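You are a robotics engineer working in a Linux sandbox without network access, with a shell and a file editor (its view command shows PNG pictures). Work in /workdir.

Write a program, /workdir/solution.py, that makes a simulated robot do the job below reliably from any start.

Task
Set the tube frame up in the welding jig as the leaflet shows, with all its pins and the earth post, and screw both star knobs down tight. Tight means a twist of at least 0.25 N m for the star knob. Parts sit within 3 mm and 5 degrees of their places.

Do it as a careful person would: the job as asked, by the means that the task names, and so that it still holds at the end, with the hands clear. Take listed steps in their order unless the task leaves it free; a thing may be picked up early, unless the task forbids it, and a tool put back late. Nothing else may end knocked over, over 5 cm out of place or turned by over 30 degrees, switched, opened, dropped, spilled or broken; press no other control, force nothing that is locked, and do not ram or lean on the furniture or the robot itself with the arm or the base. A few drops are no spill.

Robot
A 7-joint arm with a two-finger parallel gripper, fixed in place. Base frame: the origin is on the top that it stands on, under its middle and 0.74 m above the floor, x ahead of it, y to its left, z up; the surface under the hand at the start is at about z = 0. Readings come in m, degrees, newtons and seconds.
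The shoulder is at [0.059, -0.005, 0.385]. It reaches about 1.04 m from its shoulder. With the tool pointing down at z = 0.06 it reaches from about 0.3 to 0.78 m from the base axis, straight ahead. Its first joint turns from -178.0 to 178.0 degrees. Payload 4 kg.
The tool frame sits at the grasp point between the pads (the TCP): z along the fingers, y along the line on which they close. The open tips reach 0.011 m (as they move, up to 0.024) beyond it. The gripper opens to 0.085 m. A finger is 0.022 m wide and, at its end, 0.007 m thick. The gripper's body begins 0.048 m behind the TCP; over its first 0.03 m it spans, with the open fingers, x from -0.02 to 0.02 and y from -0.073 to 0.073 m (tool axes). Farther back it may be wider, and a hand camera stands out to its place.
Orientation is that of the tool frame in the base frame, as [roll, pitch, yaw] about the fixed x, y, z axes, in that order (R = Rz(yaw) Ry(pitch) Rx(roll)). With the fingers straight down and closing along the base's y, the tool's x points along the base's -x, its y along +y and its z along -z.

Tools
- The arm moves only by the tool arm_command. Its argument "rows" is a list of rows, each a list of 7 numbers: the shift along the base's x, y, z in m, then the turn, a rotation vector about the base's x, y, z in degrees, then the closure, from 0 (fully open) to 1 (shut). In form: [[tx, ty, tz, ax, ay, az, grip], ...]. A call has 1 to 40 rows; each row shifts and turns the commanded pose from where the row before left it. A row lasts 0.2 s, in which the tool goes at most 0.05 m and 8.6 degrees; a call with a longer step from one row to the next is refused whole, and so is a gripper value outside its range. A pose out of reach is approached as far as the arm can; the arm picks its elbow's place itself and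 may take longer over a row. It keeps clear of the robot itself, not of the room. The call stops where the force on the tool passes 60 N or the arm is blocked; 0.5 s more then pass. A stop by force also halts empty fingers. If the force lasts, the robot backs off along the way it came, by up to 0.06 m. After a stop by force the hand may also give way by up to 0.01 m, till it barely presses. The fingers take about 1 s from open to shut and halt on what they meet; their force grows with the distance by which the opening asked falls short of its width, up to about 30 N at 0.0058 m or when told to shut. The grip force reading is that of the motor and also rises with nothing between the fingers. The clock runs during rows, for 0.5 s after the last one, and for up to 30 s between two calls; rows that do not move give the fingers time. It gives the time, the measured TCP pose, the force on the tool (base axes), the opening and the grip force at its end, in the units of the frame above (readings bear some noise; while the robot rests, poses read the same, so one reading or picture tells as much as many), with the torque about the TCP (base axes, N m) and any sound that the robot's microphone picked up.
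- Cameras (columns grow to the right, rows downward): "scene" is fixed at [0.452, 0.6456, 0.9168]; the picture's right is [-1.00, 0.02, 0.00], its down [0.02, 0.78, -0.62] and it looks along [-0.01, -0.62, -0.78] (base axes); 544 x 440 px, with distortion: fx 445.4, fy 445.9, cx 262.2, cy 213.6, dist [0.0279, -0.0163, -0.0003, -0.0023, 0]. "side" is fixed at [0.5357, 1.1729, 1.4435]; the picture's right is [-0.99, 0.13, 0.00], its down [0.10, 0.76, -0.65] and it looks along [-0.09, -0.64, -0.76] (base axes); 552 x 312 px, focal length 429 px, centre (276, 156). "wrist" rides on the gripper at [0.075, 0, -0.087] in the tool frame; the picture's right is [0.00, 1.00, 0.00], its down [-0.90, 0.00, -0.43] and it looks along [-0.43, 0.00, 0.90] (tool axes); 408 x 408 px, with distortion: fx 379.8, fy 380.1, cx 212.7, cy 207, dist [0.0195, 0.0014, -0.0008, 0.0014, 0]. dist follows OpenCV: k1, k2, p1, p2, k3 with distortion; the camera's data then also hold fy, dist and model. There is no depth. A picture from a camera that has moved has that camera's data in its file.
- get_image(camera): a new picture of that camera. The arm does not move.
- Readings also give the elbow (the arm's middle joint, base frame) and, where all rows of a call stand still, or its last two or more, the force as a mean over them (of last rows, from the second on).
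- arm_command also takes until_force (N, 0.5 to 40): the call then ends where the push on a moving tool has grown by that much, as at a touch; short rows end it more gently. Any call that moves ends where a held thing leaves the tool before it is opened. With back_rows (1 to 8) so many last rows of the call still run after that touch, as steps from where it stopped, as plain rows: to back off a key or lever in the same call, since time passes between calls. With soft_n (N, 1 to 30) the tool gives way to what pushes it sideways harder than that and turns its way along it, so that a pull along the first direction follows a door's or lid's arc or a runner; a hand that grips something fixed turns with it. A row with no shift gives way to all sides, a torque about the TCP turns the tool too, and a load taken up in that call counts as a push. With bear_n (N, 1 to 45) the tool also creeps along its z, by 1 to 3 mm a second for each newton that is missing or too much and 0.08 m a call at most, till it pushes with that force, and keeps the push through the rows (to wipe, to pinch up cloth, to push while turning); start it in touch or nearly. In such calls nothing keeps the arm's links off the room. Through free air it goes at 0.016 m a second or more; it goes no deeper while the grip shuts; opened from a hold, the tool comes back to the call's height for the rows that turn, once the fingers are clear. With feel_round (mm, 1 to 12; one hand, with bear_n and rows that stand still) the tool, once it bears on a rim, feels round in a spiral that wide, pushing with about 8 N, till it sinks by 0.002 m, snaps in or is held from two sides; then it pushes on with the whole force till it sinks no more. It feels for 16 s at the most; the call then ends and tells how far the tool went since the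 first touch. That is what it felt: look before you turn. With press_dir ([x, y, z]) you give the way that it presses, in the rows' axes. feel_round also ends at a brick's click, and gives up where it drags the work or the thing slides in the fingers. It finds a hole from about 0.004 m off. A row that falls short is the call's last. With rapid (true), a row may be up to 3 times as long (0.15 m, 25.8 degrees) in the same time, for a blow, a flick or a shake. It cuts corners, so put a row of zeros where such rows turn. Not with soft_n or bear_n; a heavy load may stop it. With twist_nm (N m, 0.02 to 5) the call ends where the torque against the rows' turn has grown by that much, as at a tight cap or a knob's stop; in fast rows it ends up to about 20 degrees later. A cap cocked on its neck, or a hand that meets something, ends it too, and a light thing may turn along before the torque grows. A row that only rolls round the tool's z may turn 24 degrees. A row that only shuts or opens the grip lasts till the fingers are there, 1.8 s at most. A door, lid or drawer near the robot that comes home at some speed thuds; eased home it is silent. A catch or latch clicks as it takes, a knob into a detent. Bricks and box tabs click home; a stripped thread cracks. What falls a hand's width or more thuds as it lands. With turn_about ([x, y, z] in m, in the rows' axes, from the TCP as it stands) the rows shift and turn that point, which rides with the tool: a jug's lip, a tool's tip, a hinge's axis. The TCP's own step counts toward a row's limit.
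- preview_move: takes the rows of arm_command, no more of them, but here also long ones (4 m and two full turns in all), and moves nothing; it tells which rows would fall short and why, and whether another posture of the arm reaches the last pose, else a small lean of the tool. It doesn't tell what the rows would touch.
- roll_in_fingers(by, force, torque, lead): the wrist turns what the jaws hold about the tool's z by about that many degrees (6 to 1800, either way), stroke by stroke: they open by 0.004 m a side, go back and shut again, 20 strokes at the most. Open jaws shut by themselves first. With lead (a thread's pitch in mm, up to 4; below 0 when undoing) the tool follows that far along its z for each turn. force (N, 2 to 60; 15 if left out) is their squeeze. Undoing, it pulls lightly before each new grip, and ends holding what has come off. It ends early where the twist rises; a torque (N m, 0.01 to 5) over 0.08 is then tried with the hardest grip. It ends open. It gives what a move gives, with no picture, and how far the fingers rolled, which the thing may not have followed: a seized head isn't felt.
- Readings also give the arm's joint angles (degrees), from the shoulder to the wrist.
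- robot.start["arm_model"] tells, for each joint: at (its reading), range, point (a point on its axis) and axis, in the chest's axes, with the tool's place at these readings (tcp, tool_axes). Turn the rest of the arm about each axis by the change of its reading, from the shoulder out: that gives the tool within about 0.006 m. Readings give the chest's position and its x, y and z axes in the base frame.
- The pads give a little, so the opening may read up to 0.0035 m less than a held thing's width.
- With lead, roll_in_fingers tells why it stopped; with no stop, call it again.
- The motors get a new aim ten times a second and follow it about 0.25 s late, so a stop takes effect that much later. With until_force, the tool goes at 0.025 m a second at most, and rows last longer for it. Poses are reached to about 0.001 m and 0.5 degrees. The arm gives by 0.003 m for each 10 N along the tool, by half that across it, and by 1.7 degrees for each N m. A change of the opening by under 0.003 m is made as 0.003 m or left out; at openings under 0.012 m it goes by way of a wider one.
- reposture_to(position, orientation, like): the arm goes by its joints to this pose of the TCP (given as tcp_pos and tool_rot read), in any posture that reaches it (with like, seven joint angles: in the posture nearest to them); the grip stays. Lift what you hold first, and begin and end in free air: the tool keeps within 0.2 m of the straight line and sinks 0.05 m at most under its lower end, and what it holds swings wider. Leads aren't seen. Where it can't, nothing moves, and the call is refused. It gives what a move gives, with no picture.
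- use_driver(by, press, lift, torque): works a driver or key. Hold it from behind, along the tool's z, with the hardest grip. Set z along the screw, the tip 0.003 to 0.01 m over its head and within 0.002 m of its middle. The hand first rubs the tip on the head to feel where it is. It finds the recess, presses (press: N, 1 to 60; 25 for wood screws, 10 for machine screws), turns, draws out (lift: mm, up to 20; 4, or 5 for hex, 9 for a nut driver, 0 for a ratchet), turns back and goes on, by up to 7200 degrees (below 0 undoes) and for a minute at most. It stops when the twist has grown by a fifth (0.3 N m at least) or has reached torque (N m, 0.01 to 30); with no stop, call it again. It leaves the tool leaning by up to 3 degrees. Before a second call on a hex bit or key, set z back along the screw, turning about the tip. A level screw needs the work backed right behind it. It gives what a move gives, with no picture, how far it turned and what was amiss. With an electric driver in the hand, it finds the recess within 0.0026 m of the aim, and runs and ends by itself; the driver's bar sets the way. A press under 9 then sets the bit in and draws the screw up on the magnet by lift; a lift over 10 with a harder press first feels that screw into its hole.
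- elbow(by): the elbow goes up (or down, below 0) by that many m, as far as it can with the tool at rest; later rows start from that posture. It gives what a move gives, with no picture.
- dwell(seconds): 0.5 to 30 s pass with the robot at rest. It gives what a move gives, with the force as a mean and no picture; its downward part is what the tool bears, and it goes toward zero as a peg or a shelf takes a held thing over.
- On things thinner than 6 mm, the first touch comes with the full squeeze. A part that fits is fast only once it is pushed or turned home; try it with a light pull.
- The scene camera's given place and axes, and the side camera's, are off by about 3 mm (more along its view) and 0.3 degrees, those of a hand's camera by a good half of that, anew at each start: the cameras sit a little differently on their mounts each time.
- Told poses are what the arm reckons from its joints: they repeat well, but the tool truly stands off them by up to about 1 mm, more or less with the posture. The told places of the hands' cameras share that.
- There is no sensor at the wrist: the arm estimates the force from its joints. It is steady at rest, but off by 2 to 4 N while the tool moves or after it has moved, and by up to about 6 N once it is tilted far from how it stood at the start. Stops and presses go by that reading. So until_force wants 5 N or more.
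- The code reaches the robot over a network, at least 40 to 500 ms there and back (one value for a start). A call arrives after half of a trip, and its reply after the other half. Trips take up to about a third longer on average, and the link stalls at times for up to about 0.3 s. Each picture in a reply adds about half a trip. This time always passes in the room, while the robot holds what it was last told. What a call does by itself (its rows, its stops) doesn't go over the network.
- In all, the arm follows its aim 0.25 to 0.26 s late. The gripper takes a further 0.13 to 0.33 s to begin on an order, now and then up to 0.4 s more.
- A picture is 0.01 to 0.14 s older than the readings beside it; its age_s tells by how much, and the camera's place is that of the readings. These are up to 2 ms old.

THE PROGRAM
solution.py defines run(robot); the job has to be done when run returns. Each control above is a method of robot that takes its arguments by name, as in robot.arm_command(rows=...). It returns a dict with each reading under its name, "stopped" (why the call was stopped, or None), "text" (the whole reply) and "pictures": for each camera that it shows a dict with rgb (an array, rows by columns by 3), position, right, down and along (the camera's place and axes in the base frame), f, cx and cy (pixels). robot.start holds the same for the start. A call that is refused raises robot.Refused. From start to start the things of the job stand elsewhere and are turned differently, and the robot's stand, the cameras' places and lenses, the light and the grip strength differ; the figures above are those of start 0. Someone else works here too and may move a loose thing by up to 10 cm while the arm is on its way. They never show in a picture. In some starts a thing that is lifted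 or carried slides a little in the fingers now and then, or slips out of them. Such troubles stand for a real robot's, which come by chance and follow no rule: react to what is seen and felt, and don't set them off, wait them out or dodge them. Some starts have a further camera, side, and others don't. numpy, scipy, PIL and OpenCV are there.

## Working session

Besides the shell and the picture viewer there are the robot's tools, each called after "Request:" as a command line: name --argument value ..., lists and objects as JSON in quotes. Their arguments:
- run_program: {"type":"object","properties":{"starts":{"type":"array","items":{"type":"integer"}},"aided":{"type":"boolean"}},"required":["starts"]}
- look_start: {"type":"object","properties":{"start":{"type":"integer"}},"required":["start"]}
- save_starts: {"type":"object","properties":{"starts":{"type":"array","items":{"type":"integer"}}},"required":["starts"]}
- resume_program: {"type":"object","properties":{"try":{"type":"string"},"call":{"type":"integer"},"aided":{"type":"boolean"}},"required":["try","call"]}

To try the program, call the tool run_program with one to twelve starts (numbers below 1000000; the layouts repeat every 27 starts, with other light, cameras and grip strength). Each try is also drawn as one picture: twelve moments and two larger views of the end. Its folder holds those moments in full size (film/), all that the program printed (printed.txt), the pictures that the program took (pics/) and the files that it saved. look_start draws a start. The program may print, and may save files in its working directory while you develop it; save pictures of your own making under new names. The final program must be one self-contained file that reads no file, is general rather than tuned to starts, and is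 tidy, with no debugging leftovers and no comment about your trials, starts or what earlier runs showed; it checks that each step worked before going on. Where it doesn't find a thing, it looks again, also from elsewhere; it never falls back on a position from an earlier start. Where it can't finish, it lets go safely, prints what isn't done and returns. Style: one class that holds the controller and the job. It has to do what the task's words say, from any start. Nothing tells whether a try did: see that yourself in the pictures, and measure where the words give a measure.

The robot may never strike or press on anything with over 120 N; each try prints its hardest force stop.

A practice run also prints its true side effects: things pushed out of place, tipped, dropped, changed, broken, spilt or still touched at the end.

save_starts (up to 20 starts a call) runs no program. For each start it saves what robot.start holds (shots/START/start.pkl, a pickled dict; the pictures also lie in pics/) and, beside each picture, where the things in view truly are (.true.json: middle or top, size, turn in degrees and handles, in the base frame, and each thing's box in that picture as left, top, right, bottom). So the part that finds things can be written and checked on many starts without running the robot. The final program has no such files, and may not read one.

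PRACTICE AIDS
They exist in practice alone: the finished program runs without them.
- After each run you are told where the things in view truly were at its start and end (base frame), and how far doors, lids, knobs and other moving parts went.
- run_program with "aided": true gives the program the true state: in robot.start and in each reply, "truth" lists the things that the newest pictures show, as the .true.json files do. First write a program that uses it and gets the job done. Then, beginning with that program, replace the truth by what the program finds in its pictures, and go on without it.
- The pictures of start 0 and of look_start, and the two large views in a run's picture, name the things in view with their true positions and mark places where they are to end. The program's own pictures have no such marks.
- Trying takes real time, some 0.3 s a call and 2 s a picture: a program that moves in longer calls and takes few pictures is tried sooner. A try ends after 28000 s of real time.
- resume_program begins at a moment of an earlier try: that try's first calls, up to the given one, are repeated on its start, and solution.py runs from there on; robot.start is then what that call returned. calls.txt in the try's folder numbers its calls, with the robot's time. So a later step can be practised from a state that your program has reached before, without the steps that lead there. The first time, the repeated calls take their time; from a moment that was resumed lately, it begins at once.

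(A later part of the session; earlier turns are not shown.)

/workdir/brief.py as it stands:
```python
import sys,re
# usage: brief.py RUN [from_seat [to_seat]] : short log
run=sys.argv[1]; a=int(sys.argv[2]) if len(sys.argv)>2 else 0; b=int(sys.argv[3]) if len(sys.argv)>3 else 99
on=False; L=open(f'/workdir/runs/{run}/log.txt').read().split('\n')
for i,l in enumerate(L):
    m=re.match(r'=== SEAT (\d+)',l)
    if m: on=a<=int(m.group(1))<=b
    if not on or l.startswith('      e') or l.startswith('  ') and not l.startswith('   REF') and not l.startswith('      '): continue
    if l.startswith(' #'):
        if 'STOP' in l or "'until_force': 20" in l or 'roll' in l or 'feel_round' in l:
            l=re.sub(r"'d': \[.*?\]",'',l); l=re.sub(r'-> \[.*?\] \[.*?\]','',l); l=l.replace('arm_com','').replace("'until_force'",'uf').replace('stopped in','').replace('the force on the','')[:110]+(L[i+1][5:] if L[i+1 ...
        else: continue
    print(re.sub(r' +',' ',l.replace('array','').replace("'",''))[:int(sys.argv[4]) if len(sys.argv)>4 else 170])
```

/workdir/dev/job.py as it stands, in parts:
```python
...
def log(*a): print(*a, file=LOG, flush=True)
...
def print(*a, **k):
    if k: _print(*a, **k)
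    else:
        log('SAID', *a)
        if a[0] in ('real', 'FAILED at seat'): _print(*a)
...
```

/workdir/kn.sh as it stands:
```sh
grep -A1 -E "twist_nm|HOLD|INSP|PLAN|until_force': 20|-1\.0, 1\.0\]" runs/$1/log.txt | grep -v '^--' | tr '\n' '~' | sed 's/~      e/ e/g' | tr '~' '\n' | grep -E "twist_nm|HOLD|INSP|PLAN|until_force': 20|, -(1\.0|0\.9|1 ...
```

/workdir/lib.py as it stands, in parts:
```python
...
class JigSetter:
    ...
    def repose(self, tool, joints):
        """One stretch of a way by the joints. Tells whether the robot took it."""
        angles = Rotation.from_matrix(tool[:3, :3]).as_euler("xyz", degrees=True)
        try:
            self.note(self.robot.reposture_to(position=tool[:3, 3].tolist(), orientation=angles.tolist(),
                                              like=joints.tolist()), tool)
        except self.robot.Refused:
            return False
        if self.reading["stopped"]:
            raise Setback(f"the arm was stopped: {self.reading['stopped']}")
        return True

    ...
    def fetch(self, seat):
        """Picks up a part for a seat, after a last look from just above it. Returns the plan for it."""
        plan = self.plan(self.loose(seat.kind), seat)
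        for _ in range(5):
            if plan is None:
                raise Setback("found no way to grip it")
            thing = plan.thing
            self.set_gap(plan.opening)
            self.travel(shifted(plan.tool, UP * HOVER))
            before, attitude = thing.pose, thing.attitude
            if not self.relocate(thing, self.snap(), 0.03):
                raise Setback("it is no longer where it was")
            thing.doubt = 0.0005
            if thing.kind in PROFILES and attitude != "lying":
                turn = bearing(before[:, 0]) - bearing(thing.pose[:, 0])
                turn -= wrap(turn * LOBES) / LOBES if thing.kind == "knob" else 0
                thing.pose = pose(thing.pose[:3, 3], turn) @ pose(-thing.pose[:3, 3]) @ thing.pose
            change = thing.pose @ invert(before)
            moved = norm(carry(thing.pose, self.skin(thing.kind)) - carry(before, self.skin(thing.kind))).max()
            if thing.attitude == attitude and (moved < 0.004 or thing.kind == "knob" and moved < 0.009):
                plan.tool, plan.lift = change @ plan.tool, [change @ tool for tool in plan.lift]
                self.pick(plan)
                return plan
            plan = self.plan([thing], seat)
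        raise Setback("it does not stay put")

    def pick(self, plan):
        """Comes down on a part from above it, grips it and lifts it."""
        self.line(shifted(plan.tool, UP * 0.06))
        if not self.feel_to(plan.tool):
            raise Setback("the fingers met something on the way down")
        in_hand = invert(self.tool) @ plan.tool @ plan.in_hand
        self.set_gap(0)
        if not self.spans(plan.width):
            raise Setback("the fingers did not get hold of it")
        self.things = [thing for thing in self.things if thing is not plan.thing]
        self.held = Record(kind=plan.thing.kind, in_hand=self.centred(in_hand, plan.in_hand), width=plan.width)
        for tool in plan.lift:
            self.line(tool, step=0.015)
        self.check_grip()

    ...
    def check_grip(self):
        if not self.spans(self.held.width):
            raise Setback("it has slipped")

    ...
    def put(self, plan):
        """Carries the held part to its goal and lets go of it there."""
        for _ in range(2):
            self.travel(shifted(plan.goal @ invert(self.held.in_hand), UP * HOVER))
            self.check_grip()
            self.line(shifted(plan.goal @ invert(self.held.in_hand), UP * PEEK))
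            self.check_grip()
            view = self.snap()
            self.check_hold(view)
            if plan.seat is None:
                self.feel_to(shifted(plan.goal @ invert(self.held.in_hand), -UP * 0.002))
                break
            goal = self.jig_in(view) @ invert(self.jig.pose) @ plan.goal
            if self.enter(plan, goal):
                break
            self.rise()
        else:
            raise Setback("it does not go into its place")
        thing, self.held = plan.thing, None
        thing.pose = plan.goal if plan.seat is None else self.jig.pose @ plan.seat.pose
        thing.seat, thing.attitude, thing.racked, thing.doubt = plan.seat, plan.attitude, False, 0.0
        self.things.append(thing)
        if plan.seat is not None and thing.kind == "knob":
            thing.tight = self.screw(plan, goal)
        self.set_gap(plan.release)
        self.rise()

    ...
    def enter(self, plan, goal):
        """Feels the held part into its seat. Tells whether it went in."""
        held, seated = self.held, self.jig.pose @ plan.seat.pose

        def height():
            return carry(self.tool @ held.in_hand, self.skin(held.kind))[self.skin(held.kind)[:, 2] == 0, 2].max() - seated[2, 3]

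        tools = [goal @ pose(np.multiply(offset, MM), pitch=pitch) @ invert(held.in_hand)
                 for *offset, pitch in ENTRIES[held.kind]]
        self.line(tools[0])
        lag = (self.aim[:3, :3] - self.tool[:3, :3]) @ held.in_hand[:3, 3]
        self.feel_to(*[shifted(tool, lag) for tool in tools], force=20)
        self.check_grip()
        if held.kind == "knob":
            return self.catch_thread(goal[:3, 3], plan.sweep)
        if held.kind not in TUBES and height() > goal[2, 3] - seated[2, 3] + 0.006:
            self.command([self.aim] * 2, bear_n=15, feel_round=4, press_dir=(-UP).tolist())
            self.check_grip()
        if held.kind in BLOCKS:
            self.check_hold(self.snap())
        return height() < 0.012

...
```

Request:
run_program --starts '[0,1,5,6,7,9,11,12,13,16,17,25]' --aided true

```text
start 0: the program ran to its end; ended at 739 s after 243 calls; force stops 0; side effects: none; picture: runs/022_start0/film.png
truly, at the start (base frame, m): short mitred tube middle [0.094, -0.335, 0.013], turned -47.0 degrees; long mitred tube middle [0.381, -0.2, 0.013], turned -134.0 degrees; cross tube middle [-0.068, -0.402, 0.013], turned 139.0 degrees; clamp bar middle [0.544, 0.05, 0.006], turned -43.0 degrees; short mitred tube middle [0.072, -0.426, 0.013], turned -41.0 degrees; long mitred tube middle [0.119, -0.248, 0.013], turned -44.0 degrees; cross tube middle [0.255, -0.479, 0.013], turned 47.0 degrees; clamp bar middle [0.777, 0.012, 0.006], turned 131.0 degrees; stop pin middle [0.421, 0.134, 0.02], turned 75.0 degrees; stop pin middle [0.453, 0.229, 0.02], turned 43.0 degrees; stop pin middle [0.533, 0.331, 0.02], turned -121.0 degrees; stop pin middle [0.692, -0.085, 0.02], turned 52.0 degrees; stop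 pin middle [0.739, -0.122, 0.02], turned 40.0 degrees; stop pin middle [0.541, 0.132, 0.02], turned -27.0 degrees; stop pin middle [0.329, 0.196, 0.02], turned 142.0 degrees; stop pin middle [0.346, 0.3, 0.02], turned 56.0 degrees
truly, at the end (base frame, m): short mitred tube middle [0.094, -0.335, 0.013], turned -47.0 degrees; long mitred tube middle [0.381, -0.2, 0.013], turned -134.0 degrees; cross tube middle [-0.068, -0.402, 0.013], turned 139.0 degrees; clamp bar middle [0.544, 0.05, 0.006], turned -43.0 degrees; short mitred tube middle [0.072, -0.426, 0.013], turned -41.0 degrees; long mitred tube middle [0.385, -0.104, 0.053], turned 45.0 degrees; cross tube middle [0.255, -0.479, 0.013], turned 47.0 degrees; clamp bar middle [0.777, 0.012, 0.006], turned 131.0 degrees; stop pin middle [0.332, 0.092, 0.042], turned 45.0 degrees; stop pin middle [0.474, -0.05, 0.042], turned 12.0 degrees; stop pin middle [0.226, -0.156, 0.042], turned 164.0 degrees; stop pin middle [0.403, 0.021, 0.042], turned 8.0 degrees; stop pin middle [0.439, 0.056, 0.042], turned -20.0 degrees; stop pin middle [0.333, -0.191, 0.042], turned -76.0 degrees; stop pin middle [0.191, -0.049, 0.042], turned 97.0 degrees; stop pin middle [0.262, -0.12, 0.042], turned 26.0 degrees
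FAILED at seat 9 <run_path>.Setback: the long did not get to its place
real 1650 calls 243

start 1: the program ran to its end; ended at 1855 s after 858 calls; force stops 0; side effects: none; picture: runs/022_start1/film.png
truly, at the start (base frame, m): short mitred tube middle [0.219, -0.339, 0.013], turned -39.0 degrees; long mitred tube middle [0.296, -0.08, 0.013], turned 10.0 degrees; cross tube middle [0.328, -0.319, 0.013], turned -86.0 degrees; clamp bar middle [0.352, 0.367, 0.006], turned 4.0 degrees; short mitred tube middle [0.602, -0.328, 0.013], turned -174.0 degrees; long mitred tube middle [0.325, -0.15, 0.013], turned 0.0 degrees; cross tube middle [0.455, -0.238, 0.013], turned -118.0 degrees; clamp bar middle [0.545, 0.461, 0.006], turned -152.0 degrees; stop pin middle [0.322, 0.425, 0.02], turned 141.0 degrees; stop pin middle [0.226, 0.446, 0.02], turned 3.0 degrees; stop pin middle [0.124, 0.343, 0.02], turned 69.0 degrees; stop pin middle [0.222, 0.397, 0.02], turned -32.0 degrees; stop pin middle [0.272, 0.648, 0.02], turned -95.0 degrees; stop pin middle [0.373, 0.438, 0.02], turned 106.0 degrees; stop pin middle [0.035, 0.523, 0.02], turned -116.0 degrees; stop pin middle [0.412, 0.198, 0.02], turned -52.0 degrees
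truly, at the end (base frame, m): short mitred tube middle [0.27, 0.025, 0.053], turned 0.0 degrees; long mitred tube middle [0.346, 0.148, 0.053], turned 90.0 degrees; cross tube middle [0.27, 0.225, 0.053], turned -180.0 degrees; clamp bar middle [0.27, 0.2, 0.071], turned 0.0 degrees; short mitred tube middle [0.27, 0.275, 0.053], turned 180.0 degrees; long mitred tube middle [0.194, 0.149, 0.053], turned -90.0 degrees; cross tube middle [0.27, 0.075, 0.053], turned 0.0 degrees; clamp bar middle [0.269, 0.1, 0.071], turned -180.0 degrees; stop pin middle [0.37, 0.25, 0.042], turned 125.0 degrees; stop pin middle [0.27, 0.05, 0.042], turned -12.0 degrees; stop pin middle [0.37, 0.05, 0.042], turned -54.0 degrees; stop pin middle [0.17, 0.05, 0.042], turned -75.0 degrees; stop pin middle [0.27, 0.25, 0.042], turned -125.0 degrees; stop pin middle [0.27, 0.0, 0.042], turned 53.0 degrees; stop pin middle [0.27, 0.301, 0.042], turned -146.0 degrees; stop pin middle [0.17, 0.25, 0.042], turned 38.0 degrees
FAILED at seat 17 <run_path>.Setback: the knob did not get to its place
real 1980 calls 857

start 5: the program ran to its end; ended at 691 s after 251 calls; force stops 0; side effects: none; picture: runs/022_start5/film.png
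truly, at the start (base frame, m): short mitred tube middle [0.288, -0.281, 0.013], turned -166.0 degrees; long mitred tube middle [0.267, -0.132, 0.013], turned 2.0 degrees; cross tube middle [0.506, -0.347, 0.013], turned 80.0 degrees; clamp bar middle [0.48, 0.247, 0.006], turned -78.0 degrees; short mitred tube middle [0.335, -0.408, 0.013], turned -36.0 degrees; long mitred tube middle [0.348, -0.206, 0.013], turned 0.0 degrees; cross tube middle [0.575, -0.18, 0.013], turned 9.0 degrees; clamp bar middle [0.297, 0.371, 0.006], turned 1.0 degrees; stop pin middle [0.625, 0.386, 0.02], turned -29.0 degrees; stop pin middle [0.151, 0.529, 0.02], turned 141.0 degrees; stop pin middle [0.161, 0.296, 0.02], turned 171.0 degrees; stop pin middle [0.233, 0.583, 0.02], turned 72.0 degrees; stop pin middle [0.582, 0.498, 0.02], turned 70.0 degrees; stop pin middle [0.588, 0.447, 0.02], turned 68.0 degrees; stop pin middle [0.569, 0.392, 0.02], turned 178.0 degrees; stop pin middle [0.358, 0.409, 0.012], turned -2.0 degrees
truly, at the end (base frame, m): short mitred tube middle [0.288, -0.281, 0.013], turned -166.0 degrees; long mitred tube middle [0.267, -0.132, 0.013], turned 2.0 degrees; cross tube middle [0.506, -0.347, 0.013], turned 80.0 degrees; clamp bar middle [0.48, 0.247, 0.006], turned -78.0 degrees; short mitred tube middle [0.335, -0.408, 0.013], turned -36.0 degrees; long mitred tube middle [0.348, -0.206, 0.013], turned 0.0 degrees; cross tube middle [0.575, -0.18, 0.013], turned 9.0 degrees; clamp bar middle [0.297, 0.371, 0.006], turned 1.0 degrees; stop pin middle [0.32, -0.05, 0.042], turned -104.0 degrees; stop pin middle [0.42, 0.0, 0.042], turned 51.0 degrees; stop pin middle [0.173, 0.234, 0.012], turned -170.0 degrees; stop pin middle [0.32, 0.0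, 0.042], turned -32.0 degrees; stop pin middle [0.42, 0.2, 0.042], turned 55.0 degrees; stop pin middle [0.22, 0.2, 0.042], turned 68.0 degrees; stop pin middle [0.22, 0.0, 0.042], turned 102.0 degrees; stop pin middle [0.32, 0.2, 0.042], turned 139.0 degrees
FAILED at seat 7 <run_path>.Setback: the pin did not get to its place
real 1050 calls 251

start 6: the program ran to its end; ended at 2005 s after 867 calls; force stops 0; side effects: none; picture: runs/022_start6/film.png
truly, at the start (base frame, m): short mitred tube middle [0.064, -0.291, 0.013], turned -42.0 degrees; long mitred tube middle [0.163, -0.213, 0.013], turned -39.0 degrees; cross tube middle [0.281, -0.446, 0.013], turned -136.0 degrees; clamp bar middle [0.55, 0.055, 0.006], turned -45.0 degrees; short mitred tube middle [0.031, -0.328, 0.013], turned -45.0 degrees; long mitred tube middle [0.167, -0.319, 0.013], turned -46.0 degrees; cross tube middle [-0.014, -0.457, 0.013], turned 61.0 degrees; clamp bar middle [0.556, 0.138, 0.006], turned -37.0 degrees; stop pin middle [0.57, 0.431, 0.02], turned -126.0 degrees; stop pin middle [0.504, -0.12, 0.02], turned 83.0 degrees; stop pin middle [0.443, 0.188, 0.02], turned 87.0 degrees; stop pin middle [0.424, 0.37, 0.02], turned -55.0 degrees; stop pin middle [0.707, 0.303, 0.02], turned -39.0 degrees; stop pin middle [0.792, 0.108, 0.02], turned -49.0 degrees; stop pin middle [0.777, 0.002, 0.02], turned -99.0 degrees; stop pin middle [0.766, 0.228, 0.02], turned -146.0 degrees
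truly, at the end (base frame, m): short mitred tube middle [0.244, -0.139, 0.053], turned -45.0 degrees; long mitred tube middle [0.386, -0.103, 0.053], turned 45.0 degrees; cross tube middle [0.28, -0.103, 0.053], turned -45.0 degrees; clamp bar middle [0.367, -0.014, 0.071], turned -47.0 degrees; short mitred tube middle [0.422, 0.038, 0.053], turned 135.0 degrees; long mitred tube middle [0.278, 0.004, 0.053], turned -135.0 degrees; cross tube middle [0.386, 0.003, 0.053], turned -45.0 degrees; clamp bar middle [0.297, -0.085, 0.071], turned -45.0 degrees; stop pin middle [0.403, 0.021, 0.042], turned 83.0 degrees; stop pin middle [0.191, -0.049, 0.042], turned 54.0 degrees; stop pin middle [0.439, 0.056, 0.042], turned -64.0 degrees; stop pin middle [0.332, 0.092, 0.042], turned -70.0 degrees; stop pin middle [0.262, -0.12, 0.042], turned -129.0 degrees; stop pin middle [0.474, -0.05, 0.042], turned -60.0 degrees; stop pin middle [0.333, -0.191, 0.042], turned -130.0 degrees; stop pin middle [0.226, -0.156, 0.042], turned 34.0 degrees
FAILED at seat 15 <run_path>.Setback: the bar did not get to its place
real 2217 calls 867

start 7: the program ran to its end; ended at 1256 s after 578 calls; force stops 0; side effects: none; picture: runs/022_start7/film.png
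truly, at the start (base frame, m): short mitred tube middle [0.379, -0.233, 0.013], turned 117.0 degrees; long mitred tube middle [0.349, -0.026, 0.013], turned -7.0 degrees; cross tube middle [0.634, -0.184, 0.013], turned -168.0 degrees; clamp bar middle [0.466, 0.344, 0.006], turned 89.0 degrees; short mitred tube middle [0.195, -0.236, 0.013], turned -89.0 degrees; long mitred tube middle [0.353, -0.106, 0.013], turned 1.0 degrees; cross tube middle [0.569, -0.323, 0.013], turned -19.0 degrees; clamp bar middle [0.058, 0.414, 0.006], turned 72.0 degrees; stop pin middle [0.22, 0.406, 0.02], turned 51.0 degrees; stop pin middle [0.542, 0.689, 0.02], turned 2.0 degrees; stop pin middle [0.363, 0.673, 0.02], turned -168.0 degrees; stop pin middle [0.46, 0.558, 0.026], turned -83.0 degrees; stop pin middle [0.535, 0.563, 0.02], turned 37.0 degrees; stop pin middle [0.365, 0.515, 0.02], turned -37.0 degrees; stop pin middle [0.387, 0.394, 0.02], turned -170.0 degrees; stop pin middle [0.526, 0.491, 0.02], turned 26.0 degrees
truly, at the end (base frame, m): short mitred tube middle [0.321, 0.075, 0.053], turned 0.0 degrees; long mitred tube middle [0.396, 0.199, 0.053], turned 90.0 degrees; cross tube middle [0.634, -0.184, 0.013], turned -168.0 degrees; clamp bar middle [0.466, 0.344, 0.006], turned 89.0 degrees; short mitred tube middle [0.403, -0.1, 0.013], turned -17.0 degrees; long mitred tube middle [0.245, 0.198, 0.053], turned -90.0 degrees; cross tube middle [0.569, -0.323, 0.013], turned -19.0 degrees; clamp bar middle [0.058, 0.414, 0.006], turned 72.0 degrees; stop pin middle [0.22, 0.3, 0.042], turned 57.0 degrees; stop pin middle [0.32, 0.35, 0.042], turned 6.0 degrees; stop pin middle [0.32, 0.05, 0.042], turned -153.0 degrees; stop pin middle [0.32, 0.3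, 0.042], turned -101.0 degrees; stop pin middle [0.32, 0.1, 0.042], turned 52.0 degrees; stop pin middle [0.42, 0.1, 0.042], turned -115.0 degrees; stop pin middle [0.22, 0.1, 0.042], turned 126.0 degrees; stop pin middle [0.42, 0.3, 0.042], turned 31.0 degrees
FAILED at seat 11 <run_path>.Setback: the short did not get to its place
real 1586 calls 578

start 9: the program ran to its end; ended at 643 s after 324 calls; force stops 0; side effects: jig rung1 is still touched; picture: runs/022_start9/film.png
truly, at the start (base frame, m): short mitred tube middle [0.559, -0.285, 0.013], turned -29.0 degrees; long mitred tube middle [0.307, -0.099, 0.013], turned -2.0 degrees; cross tube middle [0.36, -0.297, 0.013], turned -100.0 degrees; clamp bar middle [0.354, 0.372, 0.006], turned 1.0 degrees; short mitred tube middle [0.168, -0.257, 0.013], turned -160.0 degrees; long mitred tube middle [0.36, -0.154, 0.013], turned -1.0 degrees; cross tube middle [0.161, -0.39, 0.013], turned -171.0 degrees; clamp bar middle [0.532, 0.506, 0.006], turned 83.0 degrees; stop pin middle [0.234, 0.424, 0.02], turned 47.0 degrees; stop pin middle [0.4, 0.605, 0.02], turned 26.0 degrees; stop pin middle [0.334, 0.442, 0.02], turned 6.0 degrees; stop pin middle [0.137, 0.586, 0.02], turned -128.0 degrees; stop pin middle [0.368, 0.668, 0.02], turned -18.0 degrees; stop pin middle [0.224, 0.361, 0.02], turned 109.0 degrees; stop pin middle [0.462, 0.422, 0.02], turned 16.0 degrees; stop pin middle [0.06, 0.331, 0.02], turned 3.0 degrees
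truly, at the end (base frame, m): short mitred tube middle [0.27, 0.275, 0.053], turned 180.0 degrees; long mitred tube middle [0.346, 0.149, 0.053], turned 90.0 degrees; cross tube middle [0.27, 0.075, 0.053], turned 0.0 degrees; clamp bar middle [0.354, 0.372, 0.006], turned 1.0 degrees; short mitred tube middle [0.27, 0.025, 0.053], turned 0.0 degrees; long mitred tube middle [0.194, 0.15, 0.053], turned -90.0 degrees; cross tube middle [0.24, 0.326, 0.137], turned 0.0 degrees; clamp bar middle [0.532, 0.506, 0.006], turned 83.0 degrees; stop pin middle [0.17, 0.25, 0.042], turned 59.0 degrees; stop pin middle [0.27, 0.25, 0.042], turned -14.0 degrees; stop pin middle [0.37, 0.05, 0.042], turned -34.0 degrees; stop pin middle [0.27, 0.05, 0.042], turned -155.0 degrees; stop pin middle [0.27, 0.3, 0.042], turned -18.0 degrees; stop pin middle [0.17, 0.05, 0.042], turned 79.0 degrees; stop pin middle [0.37, 0.25, 0.042], turned 14.0 degrees; stop pin middle [0.27, 0.0, 0.042], turned -42.0 degrees
FAILED at seat 13 <run_path>.Setback: the arm found no way to the place
real 736 calls 315

start 11: the program ran to its end; ended at 1709 s after 757 calls; force stops 0; side effects: none; picture: runs/022_start11/film.png
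truly, at the start (base frame, m): short mitred tube middle [0.271, -0.226, 0.013], turned -2.0 degrees; long mitred tube middle [0.369, -0.08, 0.013], turned -2.0 degrees; cross tube middle [0.426, -0.296, 0.013], turned 110.0 degrees; clamp bar middle [0.474, 0.615, 0.006], turned -178.0 degrees; short mitred tube middle [0.291, -0.371, 0.013], turned -145.0 degrees; long mitred tube middle [0.356, -0.143, 0.013], turned 3.0 degrees; cross tube middle [0.578, -0.286, 0.013], turned 156.0 degrees; clamp bar middle [0.538, 0.47, 0.006], turned 85.0 degrees; stop pin middle [0.519, 0.673, 0.02], turned -3.0 degrees; stop pin middle [0.16, 0.322, 0.02], turned 19.0 degrees; stop pin middle [0.316, 0.38, 0.02], turned 122.0 degrees; stop pin middle [0.195, 0.427, 0.02], turned 133.0 degrees; stop pin middle [0.333, 0.604, 0.02], turned 42.0 degrees; stop pin middle [0.096, 0.514, 0.02], turned -170.0 degrees; stop pin middle [0.103, 0.563, 0.02], turned -60.0 degrees; stop pin middle [0.201, 0.56, 0.02], turned 19.0 degrees
truly, at the end (base frame, m): short mitred tube middle [0.32, 0.025, 0.053], turned 0.0 degrees; long mitred tube middle [0.396, 0.151, 0.053], turned 90.0 degrees; cross tube middle [0.321, 0.075, 0.053], turned -180.0 degrees; clamp bar middle [0.319, 0.2, 0.071], turned 180.0 degrees; short mitred tube middle [0.325, 0.277, 0.067], turned -180.0 degrees; long mitred tube middle [0.244, 0.15, 0.053], turned -90.0 degrees; cross tube middle [0.32, 0.225, 0.053], turned -180.0 degrees; clamp bar middle [0.319, 0.101, 0.071], turned 0.0 degrees; stop pin middle [0.32, 0.25, 0.042], turned -17.0 degrees; stop pin middle [0.22, 0.25, 0.042], turned -41.0 degrees; stop pin middle [0.22, 0.05, 0.042], turned 78.0 degrees; stop pin middle [0.32, 0.3, 0.042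], turned -111.0 degrees; stop pin middle [0.42, 0.25, 0.042], turned 115.0 degrees; stop pin middle [0.32, 0.0, 0.042], turned -148.0 degrees; stop pin middle [0.42, 0.05, 0.042], turned 4.0 degrees; copper earth post middle [0.477, 0.409, 0.031], turned -98.0 degrees
FAILED at seat 17 <run_path>.Setback: the knob did not get to its place
real 2073 calls 744

start 12: the program ran to its end; ended at 1436 s after 618 calls; force stops 0; side effects: none; picture: runs/022_start12/film.png
truly, at the start (base frame, m): short mitred tube middle [0.24, -0.548, 0.013], turned 64.0 degrees; long mitred tube middle [0.123, -0.239, 0.013], turned -40.0 degrees; cross tube middle [-0.075, -0.478, 0.013], turned 144.0 degrees; clamp bar middle [0.667, -0.064, 0.006], turned -24.0 degrees; short mitred tube middle [0.02, -0.417, 0.013], turned -42.0 degrees; long mitred tube middle [0.097, -0.374, 0.013], turned -38.0 degrees; cross tube middle [0.03, -0.592, 0.013], turned -108.0 degrees; clamp bar middle [0.751, -0.004, 0.006], turned -32.0 degrees; stop pin middle [0.648, 0.266, 0.02], turned -111.0 degrees; stop pin middle [0.474, 0.052, 0.02], turned 5.0 degrees; stop pin middle [0.444, 0.334, 0.02], turned 10.0 degrees; stop pin middle [0.546, 0.113, 0.02], turned -169.0 degrees; stop pin middle [0.629, 0.319, 0.02], turned -104.0 degrees; stop pin middle [0.457, -0.132, 0.02], turned -92.0 degrees; stop pin middle [0.499, 0.426, 0.02], turned -1.0 degrees; stop pin middle [0.493, -0.082, 0.02], turned -173.0 degrees
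truly, at the end (base frame, m): short mitred tube middle [0.385, 0.004, 0.053], turned 135.0 degrees; long mitred tube middle [0.351, -0.138, 0.053], turned 45.0 degrees; cross tube middle [0.244, -0.138, 0.053], turned 135.0 degrees; clamp bar middle [0.261, -0.12, 0.071], turned -45.0 degrees; short mitred tube middle [0.209, -0.174, 0.053], turned -45.0 degrees; long mitred tube middle [0.244, -0.031, 0.053], turned -135.0 degrees; cross tube middle [0.35, -0.032, 0.053], turned -45.0 degrees; clamp bar middle [0.332, -0.049, 0.071], turned -45.0 degrees; stop pin middle [0.226, -0.156, 0.042], turned 159.0 degrees; stop pin middle [0.155, -0.085, 0.042], turned -40.0 degrees; stop pin middle [0.438, -0.085, 0.042], turned -50.0 degrees; stop pin middle [0.297, -0.226, 0.042], turned 101.0 degrees; stop pin middle [0.191, -0.191, 0.042], turned -164.0 degrees; stop pin middle [0.297, 0.057, 0.042], turned -33.0 degrees; stop pin middle [0.367, -0.014, 0.042], turned -46.0 degrees; stop pin middle [0.403, 0.021, 0.042], turned -128.0 degrees
real 1655 calls 618

start 13: the program ran to its end; ended at 665 s after 328 calls; force stops 0; side effects: jig short1 is still touched; picture: runs/022_start13/film.png
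truly, at the start (base frame, m): short mitred tube middle [0.187, -0.251, 0.013], turned 169.0 degrees; long mitred tube middle [0.253, -0.171, 0.013], turned -44.0 degrees; clamp bar middle [0.589, 0.133, 0.006], turned -44.0 degrees; short mitred tube middle [0.395, -0.49, 0.013], turned -142.0 degrees; long mitred tube middle [0.494, -0.122, 0.013], turned 34.0 degrees; cross tube middle [0.127, -0.354, 0.013], turned -45.0 degrees; clamp bar middle [0.565, 0.442, 0.006], turned 35.0 degrees; stop pin middle [0.777, 0.148, 0.02], turned -143.0 degrees; stop pin middle [0.815, 0.334, 0.02], turned 45.0 degrees; stop pin middle [0.675, 0.394, 0.02], turned -179.0 degrees; stop pin middle [0.753, 0.313, 0.02], turned 26.0 degrees; stop pin middle [0.719, 0.051, 0.02], turned -84.0 degrees; stop pin middle [0.675, 0.127, 0.02], turned -95.0 degrees; stop pin middle [0.631, 0.181, 0.02], turned -150.0 degrees; stop pin middle [0.873, 0.096, 0.02], turned 50.0 degrees; copper earth post middle [0.791, -0.017, 0.031], turned 120.0 degrees
truly, at the end (base frame, m): short mitred tube middle [0.314, -0.067, 0.053], turned -45.0 degrees; long mitred tube middle [0.348, 0.074, 0.053], turned -135.0 degrees; cross tube middle [0.276, -0.467, 0.013], turned -118.0 degrees; clamp bar middle [0.589, 0.133, 0.006], turned -44.0 degrees; short mitred tube middle [0.49, 0.111, 0.133], turned 135.0 degrees; long mitred tube middle [0.457, -0.032, 0.053], turned 45.0 degrees; cross tube middle [0.127, -0.354, 0.013], turned -45.0 degrees; clamp bar middle [0.565, 0.442, 0.006], turned 35.0 degrees; stop pin middle [0.297, -0.085, 0.042], turned -23.0 degrees; stop pin middle [0.51, 0.127, 0.042], turned 34.0 degrees; stop pin middle [0.332, -0.05, 0.042], turned 166.0 degrees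; stop pin middle [0.544, 0.021, 0.042], turned -17.0 degrees; stop pin middle [0.403, 0.163, 0.042], turned -79.0 degrees; stop pin middle [0.261, 0.021, 0.042], turned -169.0 degrees; stop pin middle [0.474, 0.092, 0.042], turned 57.0 degrees; copper earth post middle [0.791, -0.017, 0.031], turned 120.0 degrees
FAILED at seat 11 <run_path>.Setback: found no place to set it down
real 786 calls 328

start 16: the program ran to its end; ended at 1355 s after 491 calls; force stops 0; side effects: none; picture: runs/022_start16/film.png
truly, at the start (base frame, m): short mitred tube middle [0.097, -0.584, 0.013], turned -102.0 degrees; long mitred tube middle [0.203, -0.224, 0.013], turned -53.0 degrees; cross tube middle [0.323, -0.481, 0.013], turned -112.0 degrees; clamp bar middle [0.592, 0.023, 0.006], turned -42.0 degrees; short mitred tube middle [0.199, -0.334, 0.013], turned -53.0 degrees; long mitred tube middle [0.128, -0.37, 0.013], turned 141.0 degrees; cross tube middle [-0.032, -0.404, 0.013], turned 139.0 degrees; clamp bar middle [0.628, 0.062, 0.006], turned -45.0 degrees; stop pin middle [0.282, 0.159, 0.02], turned 54.0 degrees; stop pin middle [0.757, 0.256, 0.02], turned -150.0 degrees; stop pin middle [0.814, 0.093, 0.02], turned 20.0 degrees; stop pin middle [0.79, -0.002, 0.02], turned -163.0 degrees; stop pin middle [0.744, -0.112, 0.02], turned -18.0 degrees; stop pin middle [0.485, 0.225, 0.02], turned 17.0 degrees; stop pin middle [0.393, 0.155, 0.02], turned -141.0 degrees; stop pin middle [0.742, 0.015, 0.012], turned -136.0 degrees
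truly, at the end (base frame, m): short mitred tube middle [0.097, -0.584, 0.013], turned -102.0 degrees; long mitred tube middle [0.203, -0.224, 0.013], turned -53.0 degrees; cross tube middle [0.323, -0.481, 0.013], turned -112.0 degrees; clamp bar middle [0.592, 0.023, 0.006], turned -42.0 degrees; short mitred tube middle [0.199, -0.334, 0.013], turned -53.0 degrees; long mitred tube middle [0.128, -0.37, 0.013], turned 141.0 degrees; cross tube middle [-0.032, -0.404, 0.013], turned 139.0 degrees; clamp bar middle [0.628, 0.062, 0.006], turned -45.0 degrees; stop pin middle [0.368, 0.057, 0.042], turned 39.0 degrees; stop pin middle [0.297, -0.155, 0.042], turned 180.0 degrees; stop pin middle [0.509, -0.085, 0.042], turned 5.0 degrees; stop pin middle [0.261, -0.191, 0.042], turned 33.0 degrees; stop pin middle [0.744, -0.112, 0.02], turned -18.0 degrees; stop pin middle [0.368, -0.226, 0.042], turned -43.0 degrees; stop pin middle [0.226, -0.085, 0.042], turned 114.0 degrees; stop pin middle [0.439, -0.014, 0.042], turned -109.0 degrees
FAILED at seat 7 <run_path>.Setback: the pin did not get to its place
real 1991 calls 484

start 17: the program ran to its end; ended at 733 s after 380 calls; force stops 0; side effects: jig short0 is still touched; picture: runs/022_start17/film.png
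truly, at the start (base frame, m): short mitred tube middle [0.269, -0.249, 0.013], turned -146.0 degrees; long mitred tube middle [0.408, 0.056, 0.013], turned -1.0 degrees; cross tube middle [0.425, -0.123, 0.013], turned -105.0 degrees; clamp bar middle [0.398, 0.539, 0.006], turned -1.0 degrees; short mitred tube middle [0.284, -0.134, 0.013], turned 168.0 degrees; long mitred tube middle [0.291, -0.017, 0.013], turned -5.0 degrees; cross tube middle [0.627, 0.005, 0.013], turned 1.0 degrees; clamp bar middle [0.126, 0.732, 0.006], turned 159.0 degrees; stop pin middle [0.36, 0.488, 0.02], turned 73.0 degrees; stop pin middle [0.568, 0.75, 0.02], turned 155.0 degrees; stop pin middle [0.601, 0.608, 0.02], turned -101.0 degrees; stop pin middle [0.415, 0.777, 0.02], turned -8.0 degrees; stop pin middle [0.466, 0.599, 0.02], turned -153.0 degrees; stop pin middle [0.243, 0.577, 0.02], turned 128.0 degrees; stop pin middle [0.163, 0.46, 0.02], turned 56.0 degrees; stop pin middle [0.31, 0.488, 0.02], turned -122.0 degrees
truly, at the end (base frame, m): short mitred tube middle [0.318, 0.425, 0.135], turned 180.0 degrees; long mitred tube middle [0.396, 0.3, 0.053], turned 90.0 degrees; cross tube middle [0.425, -0.123, 0.013], turned -105.0 degrees; clamp bar middle [0.398, 0.539, 0.006], turned -1.0 degrees; short mitred tube middle [0.32, 0.175, 0.053], turned 0.0 degrees; long mitred tube middle [0.244, 0.299, 0.053], turned -90.0 degrees; cross tube middle [0.627, 0.005, 0.013], turned 1.0 degrees; clamp bar middle [0.126, 0.732, 0.006], turned 159.0 degrees; stop pin middle [0.32, 0.2, 0.042], turned 34.0 degrees; stop pin middle [0.32, 0.4, 0.042], turned 169.0 degrees; stop pin middle [0.32, 0.45, 0.042], turned -33.0 degrees; stop pin middle [0.32, 0.15, 0.042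], turned 21.0 degrees; stop pin middle [0.42, 0.2, 0.042], turned 177.0 degrees; stop pin middle [0.219, 0.4, 0.042], turned 124.0 degrees; stop pin middle [0.22, 0.2, 0.042], turned -55.0 degrees; stop pin middle [0.42, 0.401, 0.042], turned -167.0 degrees
FAILED at seat 11 <run_path>.Setback: found no place to set it down
real 944 calls 380

start 25: the program ran to its end; ended at 701 s after 204 calls; force stops 0; side effects: none; picture: runs/022_start25/film.png
truly, at the start (base frame, m): short mitred tube middle [0.213, -0.261, 0.013], turned -2.0 degrees; long mitred tube middle [0.398, -0.158, 0.013], turned 0.0 degrees; cross tube middle [0.501, -0.386, 0.013], turned 74.0 degrees; clamp bar middle [0.403, 0.342, 0.006], turned 1.0 degrees; short mitred tube middle [0.288, -0.42, 0.013], turned 149.0 degrees; long mitred tube middle [0.387, -0.201, 0.013], turned -1.0 degrees; cross tube middle [0.604, -0.228, 0.013], turned 52.0 degrees; clamp bar middle [0.48, 0.398, 0.006], turned -4.0 degrees; stop pin middle [0.084, 0.507, 0.02], turned 79.0 degrees; stop pin middle [0.281, 0.567, 0.012], turned -174.0 degrees; stop pin middle [0.196, 0.606, 0.02], turned 42.0 degrees; stop pin middle [0.46, 0.599, 0.02], turned 10.0 degrees; stop pin middle [0.482, 0.228, 0.02], turned -45.0 degrees; stop pin middle [0.36, 0.512, 0.026], turned 96.0 degrees; stop pin middle [0.199, 0.451, 0.02], turned -9.0 degrees; stop pin middle [0.15, 0.284, 0.02], turned -113.0 degrees
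truly, at the end (base frame, m): short mitred tube middle [0.213, -0.261, 0.013], turned -2.0 degrees; long mitred tube middle [0.398, -0.158, 0.013], turned 0.0 degrees; cross tube middle [0.501, -0.386, 0.013], turned 74.0 degrees; clamp bar middle [0.403, 0.342, 0.006], turned 1.0 degrees; short mitred tube middle [0.288, -0.42, 0.013], turned 149.0 degrees; long mitred tube middle [0.387, -0.201, 0.013], turned -1.0 degrees; cross tube middle [0.604, -0.228, 0.013], turned 52.0 degrees; clamp bar middle [0.48, 0.398, 0.006], turned -4.0 degrees; stop pin middle [0.42, 0.0, 0.042], turned -26.0 degrees; stop pin middle [0.281, 0.567, 0.012], turned -174.0 degrees; stop pin middle [0.32, 0.0, 0.042], turned -48.0 degrees; stop pin middle [0.42, 0.2, 0.042], turned -20.0 degrees; stop pin middle [0.539, 0.172, 0.012], turned -9.0 degrees; stop pin middle [0.32, -0.05, 0.042], turned 21.0 degrees; stop pin middle [0.22, 0.2, 0.042], turned -9.0 degrees; stop pin middle [0.22, 0.0, 0.042], turned -143.0 degrees
FAILED at seat 6 <run_path>.Setback: the pin did not get to its place
real 1279 calls 204
```

```bash
cd /workdir
cat > said.py <<'E'
import sys,re,glob
# usage: said.py PREFIX : setbacks per run
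for d in sorted(glob.glob(f'/workdir/runs/{sys.argv[1]}*'),key=lambda d:int(d.split('start')[-1])):
    out=[]; seat=-1
    try: L=open(d+'/log.txt').read().split('\n')
    except Exception: continue
    for l in L:
        m=re.match(r'=== SEAT (\d+)',l)
        if m: seat=m.group(1)
        t=None
        if l.startswith('SAID') and not l.startswith(('SAID seen','SAID real')):
            t=re.sub(r'^\w+: ','',l[5:]).replace('<run_path>.Setback: ','')
            for a,b in (('the fingers did not get hold of it','miss'),('it has slipped','slip'),('found no way to grip it','NOPLAN'),('it does not go into its place','NOGO'),('the fingers met something on the way down','met'),('it is no longer where it was','gone'),('the arm was stopped: ','stop:')): t=t.replace(a,b)
            t=t[:46]
        elif l.startswith(('SCREW','ENTER False')): t=l
        elif 'feel_round' in l: t='feel'
        if t:
            t=f'{seat}:{t}'
            if out and out[-1][0]==t: out[-1][1]+=1
            else: out.append([t,1])
    print(d.split('/')[-1],'; '.join(t+(f' x{n}' if n>1 else '') for t,n in out)[:int(sys.argv[2]) if len(sys.argv)>2 else 700])
E
python3 said.py 022
```

```text
022_start0 9:NOPLAN x10; 9:FAILED at seat 9 the long did not get to its p
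022_start1 12:slip; 13:ENTER False x2; 13:NOGO; 13:ENTER False x2; 13:NOGO; 13:ENTER False x2; 13:NOGO; 16:SCREW True; 17:stop:the held thing left the tool; the command x2; 17:it does not stay put x6; 17:FAILED at seat 17 the knob did not get to its 
022_start5 0:miss; 7:NOPLAN x10; 7:FAILED at seat 7 the pin did not get to its pl
022_start6 5:slip; 6:it does not stay put; 7:slip; 7:miss; 10:ENTER False; 10:the place is out of reach; 11:ENTER False x2; 11:NOGO; 14:slip; 15:slip; 15:NOPLAN x9; 15:FAILED at seat 15 the bar did not get to its p
022_start7 9:NOT SEATED; 11:ENTER False x2; 11:NOGO; 11:ENTER False x2; 11:NOGO; 11:ENTER False x2; 11:NOGO; 11:ENTER False x2; 11:NOGO; 11:ENTER False x2; 11:NOGO; 11:ENTER False x2; 11:NOGO; 11:ENTER False x2; 11:NOGO; 11:ENTER False x2; 11:NOGO; 11:ENTER False x2; 11:NOGO; 11:ENTER False x2; 11:NOGO; 11:FAILED at seat 11 the short did not get to its
022_start9 13:ENTER False x2; 13:NOGO; 13:ENTER False; 13:no clear way to the place; 13:FAILED at seat 13 the arm found no way to the 
022_start11 2:slip; 7:the arm found no way to the place; 10:ENTER False; 10:the place is out of reach; 10:ENTER False; 10:the place is out of reach; 10:ENTER False; 10:the place is out of reach; 10:ENTER False; 10:the place is out of reach; 10:ENTER False; 10:the place is out of reach; 10:ENTER False; 10:the place is out of reach; 10:ENTER False; 10:the place is out of reach; 11:ENTER False; 11:NOT SEATED; 16:SCREW True; 17:NOPLAN x10; 17:FAILED at seat 17 the knob did not get to its 
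022_start12 10:ENTER False; 10:the place is out of reach; 11:ENTER False x2; 11:NOGO; 16:SCREW True; 17:SCREW True
022_start13 11:ENTER False x2; 11:NOGO; 11:ENTER False x2; 11:NOGO; 11:ENTER False x2; 11:NOGO; 11:FAILED at seat 11 found no place to set it dow
022_start16 6:the arm found no way to the place; 7:NOPLAN x10; 7:FAILED at seat 7 the pin did not get to its pl
022_start17 10:ENTER False x2; 10:NOGO; 11:ENTER False x2; 11:NOGO; 11:ENTER False x2; 11:NOGO; 11:ENTER False x2; 11:NOGO; 11:ENTER False x2; 11:NOGO; 11:FAILED at seat 11 found no place to set it dow
022_start25 0:slip; 6:NOPLAN x10; 6:FAILED at seat 6 the pin did not get to its pl
```

```bash
cd /workdir; python3 brief.py 022_start7 9 11 150 | head -40; echo; python3 brief.py 022_start12 10 11 150; echo;  python3 brief.py 022_start1 13 13 150 | head -16
```

```text
=== SEAT 9 long [ 0. -75. 0.] call 184
PLAN 0.2s (long, upright, ([ 353.47, -107.3 , 0.03]), seat, cost 0.8, tilt, 0, 0, open 43, hand, ([-20. , 0. , 31.34]), 1)
RELOC 0.4s True long upright [ 351.38 -107.87 0.03] yaw -178.5 score 1.29
HOLD [-0. -0.04 0.95 -0. -0.09 0. ] like 0.52
JIG [ 0.26 0.1 -0.02 -0. 0. -0.02]
 #198 t454 {uf: 20, } F [-0.7 0.6 0.2] gap 24.9 Tz -0.22 e [0.56 0.53 0.46] [0.19 0. 0.17]
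HOLD [ 0. 0.04 -0.09 0. -0. 0.02] like 0.57
ENTER True
JIG [ 0.14 -0.61 -0.13 0.02 0.01 -0.18]
SAID seen long [-2.7 -0.1] -0.3 0.78
SAID NOT SEATED
=== SEAT 10 short [125. 0. 0.] call 206
PLAN 0.1s (short, upright, ([ 378.59, -234.22, 0.03]), seat, cost 1.1, tilt, 0, 0, open 43, hand, ([-42. , 0. , 31.34]), 1)
RELOC 0.4s True short upright [ 378.25 -233.98 0.03] yaw -63.0 score 1.55
HOLD [-0.18 -0.02 0.41 -0.01 -0.27 -0. ] like 0.55
JIG [-0.29 -0.09 0.27 0. -0. -0.06]
 #220 t510 {uf: 20, } F [-0.7 0.4 4.8] gap 24.9 Tz 0.01 e [ 0.63 -0.19 1.41] [-0.01 0.07 0.03]
HOLD [ 0.56 0.21 -1.25 0. -0.31 0. ] like 0.16
ENTER True
JIG [ 0.06 0.12 -0.15 0. 0. -0.01]
SAID seen short [-1.5 1. ] -0.2 0.52
=== SEAT 11 short [-125. 0. 0.] call 224
PLAN 0.1s (short, upright, ([ 194.58, -237.26, 0.03]), seat, cost 0.9, tilt, 0, 0, open 43, hand, ([-42. , 0. , 31.34]), 1)
RELOC 0.3s True short upright [ 194.24 -236.44 0.03] yaw 91.1 score 1.56
HOLD [ 0.1 -0.05 1.46 -0.01 -0.88 0.01] like 0.60
JIG [ 0.1 -0.2 0.38 0. -0. -0.06]
 #238 t547 {uf: 20, } F [ 2.3 0. -0.8] gap 24.9 Tz 0.04 e [ 0.93 -0.16 0.58] [-0.08 -0.48 0.22]
HOLD [ -3.92 0.02 0.96 -0. -21.98 0.01] like 0.45
ENTER False
HOLD [ 3.21 -0.05 -2.84 -0.01 20.08 0.04] like 0.65
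JIG [-0.02 -0.52 0.27 0. -0. -0.06]
 #245 t560 {uf: 20, } F [-1.4 -2.1 4.9] gap 24.9 Tz -0.12 e [ 0.28 -0.01 2.17] [-0. -0.98 -0.23]
HOLD [ -0.5 0.01 -2.6 -0. -17.64 0.01] like 0.52
ENTER False
SAID short: it does not go into its place
HOLD [-1.37 -0.28 2.65 0. 12.06 -0.01] like 0.40
REVIEW 2.2s missing {}
PLAN 0.1s (short, upright, ([ 373.1 , -101.57, 0.03]), seat, cost 0.9, tilt, 0, 0, open 43, hand, ([-42. , 0. , 31.34]), 1)
RELOC 0.3s True short upright [ 372.83 -101.57 0.03] yaw 162.0 score 1.58
HOLD [ 0.11 -0.08 1.39 -0.01 -0.85 0.01] like 0.61

=== SEAT 10 short [125. 0. 0.] call 210
PLAN 0.1s (short, upright, ([ 20.18, -416.11, 1.85]), seat, cost 0.5, tilt, 0, 0, open 43, hand, ([-42. , 0. , 31.34]), 1)
RELOC 0.3s True short upright [ 19.44 -417.55 1.85] yaw 137.9 score 1.55
HOLD [ 0.02 0.3 0.28 -0. -0.11 0.02] like 0.52
JIG [ 0.05 0.32 0.36 -0. -0. -0.05]
 #223 t532 {uf: 20, } F [0.3 1.1 3.4] gap 24.8 Tz -0.06 e [ 0.04 -0.63 1.28] [0.07 0.08 0.07]
HOLD [ -3.92 -0.02 -1.01 -0. -23.99 0. ] like 0.44
ENTER False
SAID short: the place is out of reach
HOLD [-0.19 -0.09 0.15 0. 7.97 -0.01] like 0.49
REVIEW 3.2s missing {}
PLAN 0.1s (short, upright, ([ 163.09, -378.94, 1.85]), seat, cost 0.5, tilt, 0, 0, open 43, hand, ([-42. , 0. , 31.34]), 1)
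RELOC 0.3s True short upright [ 162.68 -378.54 1.85] yaw 105.4 score 1.53
HOLD [ 0.13 0.28 0.52 -0.01 -0.3 0.02] like 0.54
JIG [-0.13 0.31 0.52 -0. -0. 0.01]
 #249 t585 {uf: 20, } F [ 0.8 -1.9 3.5] gap 24.8 Tz -0.19 e [ 0.3 -0.73 1.61] [0.14 0.15 0.23]
HOLD [ 0.07 0. 0.26 -0. 0.26 0. ] like 0.36
ENTER True
JIG [ 0.19 0.2 0.09 0. -0. -0.04]
SAID seen short [-0.9 0.7] -0.1 0.76
=== SEAT 11 short [-125. 0. 0.] call 253
PLAN 0.1s (short, upright, ([ 240.12, -547.13, 1.85]), seat, cost 0.3, tilt, 0, 0, open 43, hand, ([-28. , -0. , 31.34]), 1)
RELOC 0.3s True short upright [ 239.82 -547.93 1.85] yaw -116.4 score 1.59
HOLD [-0.7 0.26 1.93 -0.01 0.28 0.03] like 0.56
JIG [ 0.09 0.38 -0.53 -0. 0. 0.01]
 #268 t621 {uf: 20, } F [-1.1 0.2 -2.2] gap 24.8 Tz -0.20 e [ 0.12 -0.48 -0.1 ] [-0.2 -0.2 -0.09]
HOLD [ -3.91 0.02 -2.08 0. -13.94 -0.01] like 0.51
ENTER False
HOLD [ 4.32 -0.01 -0.22 0. 13.02 -0.01] like 0.67
JIG [-0.4 0.69 -0.01 -0. -0. 0.01]
 #275 t634 {uf: 20, } F [1.7 0.3 1.6] gap 24.8 Tz -0.17 e [ 0.02 -0.08 1.05] [0.45 0.17 0.13]
HOLD [ -4. 0.08 -0.09 0. -11.86 -0.02] like 0.56
ENTER False
SAID short: it does not go into its place
HOLD [ 3.87 -0.03 -1.04 -0.02 9.82 -0.02] like 0.55
REVIEW 4.4s missing {}
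PLAN 0.1s (short, upright, ([396.29, 327.18, 1.85]), seat, cost 0.9, tilt, 0, 0, open 43, hand, ([-42. , 0. , 31.34]), 1)
RELOC 0.3s True short upright [398.38 327.9 1.85] yaw -137.6 score 1.51
HOLD [-2. 0.16 1.04 0. 0.2 -0.03] like 0.60
JIG [ 0.19 0.05 0.22 -0. 0. -0.03]
 #301 t705 {uf: 20, } F [ 0.5 -0.2 2.1] gap 24.8 Tz -0.11 e [-0.49 0.56 0.92] [0.07 0.08 0.14]
HOLD [ 0.13 0.13 -0.06 -0. 0.22 0. ] like 0.38
ENTER True
JIG [ 0.21 -0.48 0.3 0.01 0. -0. ]
SAID seen short [-1.2 -0. ] 0.0 0.76

=== SEAT 13 cross [-75. 0. 0.] call 282
PLAN 0.1s (cross, upright, ([ 326.88, -318.3 , 0.82]), seat, cost 0.3, tilt, 0, 0, open 43, hand, ([-28. , -0. , 31.34]), 1)
RELOC 0.2s True cross upright [ 327.19 -318.35 0.82] yaw 93.2 score 1.58
PLAN 0.1s (cross, upright, ([ 327.19, -318.35, 0.82]), seat, cost 0.3, tilt, 0, 0, open 43, hand, ([-28. , -0. , 31.34]), 1)
RELOC 0.2s True cross upright [ 327.43 -318.35 0.82] yaw 93.2 score 1.57
HOLD [ 0.1 0.09 -0.01 -0.01 -0.22 0.01] like 0.58
JIG [-0.03 0.8 0.11 -0.01 -0. 0.03]
 #299 t605 {uf: 20, } F [0.4 0.6 1.4] gap 24.8 Tz 0.07 e [ 0.21 -0.3 1.17] [ 0.1 0.01 -0.17]
HOLD [ -3.97 -0.03 -2.12 0. -21.94 -0. ] like 0.49
ENTER False
 REFUSED reposture_to it found no way there; nothing moved [52.82723552951393, 29.401131359044996, -12.001031181455602, 141.7199041905056, -87.3526025
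HOLD [-0.09 0.03 -2.38 0. 0.49 -0. ] like 0.56
JIG [ 0.11 1.45 -0.14 -0.02 0. -0.02]
 #307 t622 {uf: 20, } F [-0.2 0.7 0.9] gap 24.8 Tz -0.20 STOP row 12: tool changed by as much as was as e [ 1.14 -0.04 21.51] [ 0.11 -0.03 0.13]
HOLD [ 2.89 -0.05 1.02 0. 0.04 -0.01] like 0.62
ENTER FalseException ignored on flushing sys.stdout:
BrokenPipeError: [Errno 32] Broken pipe
```

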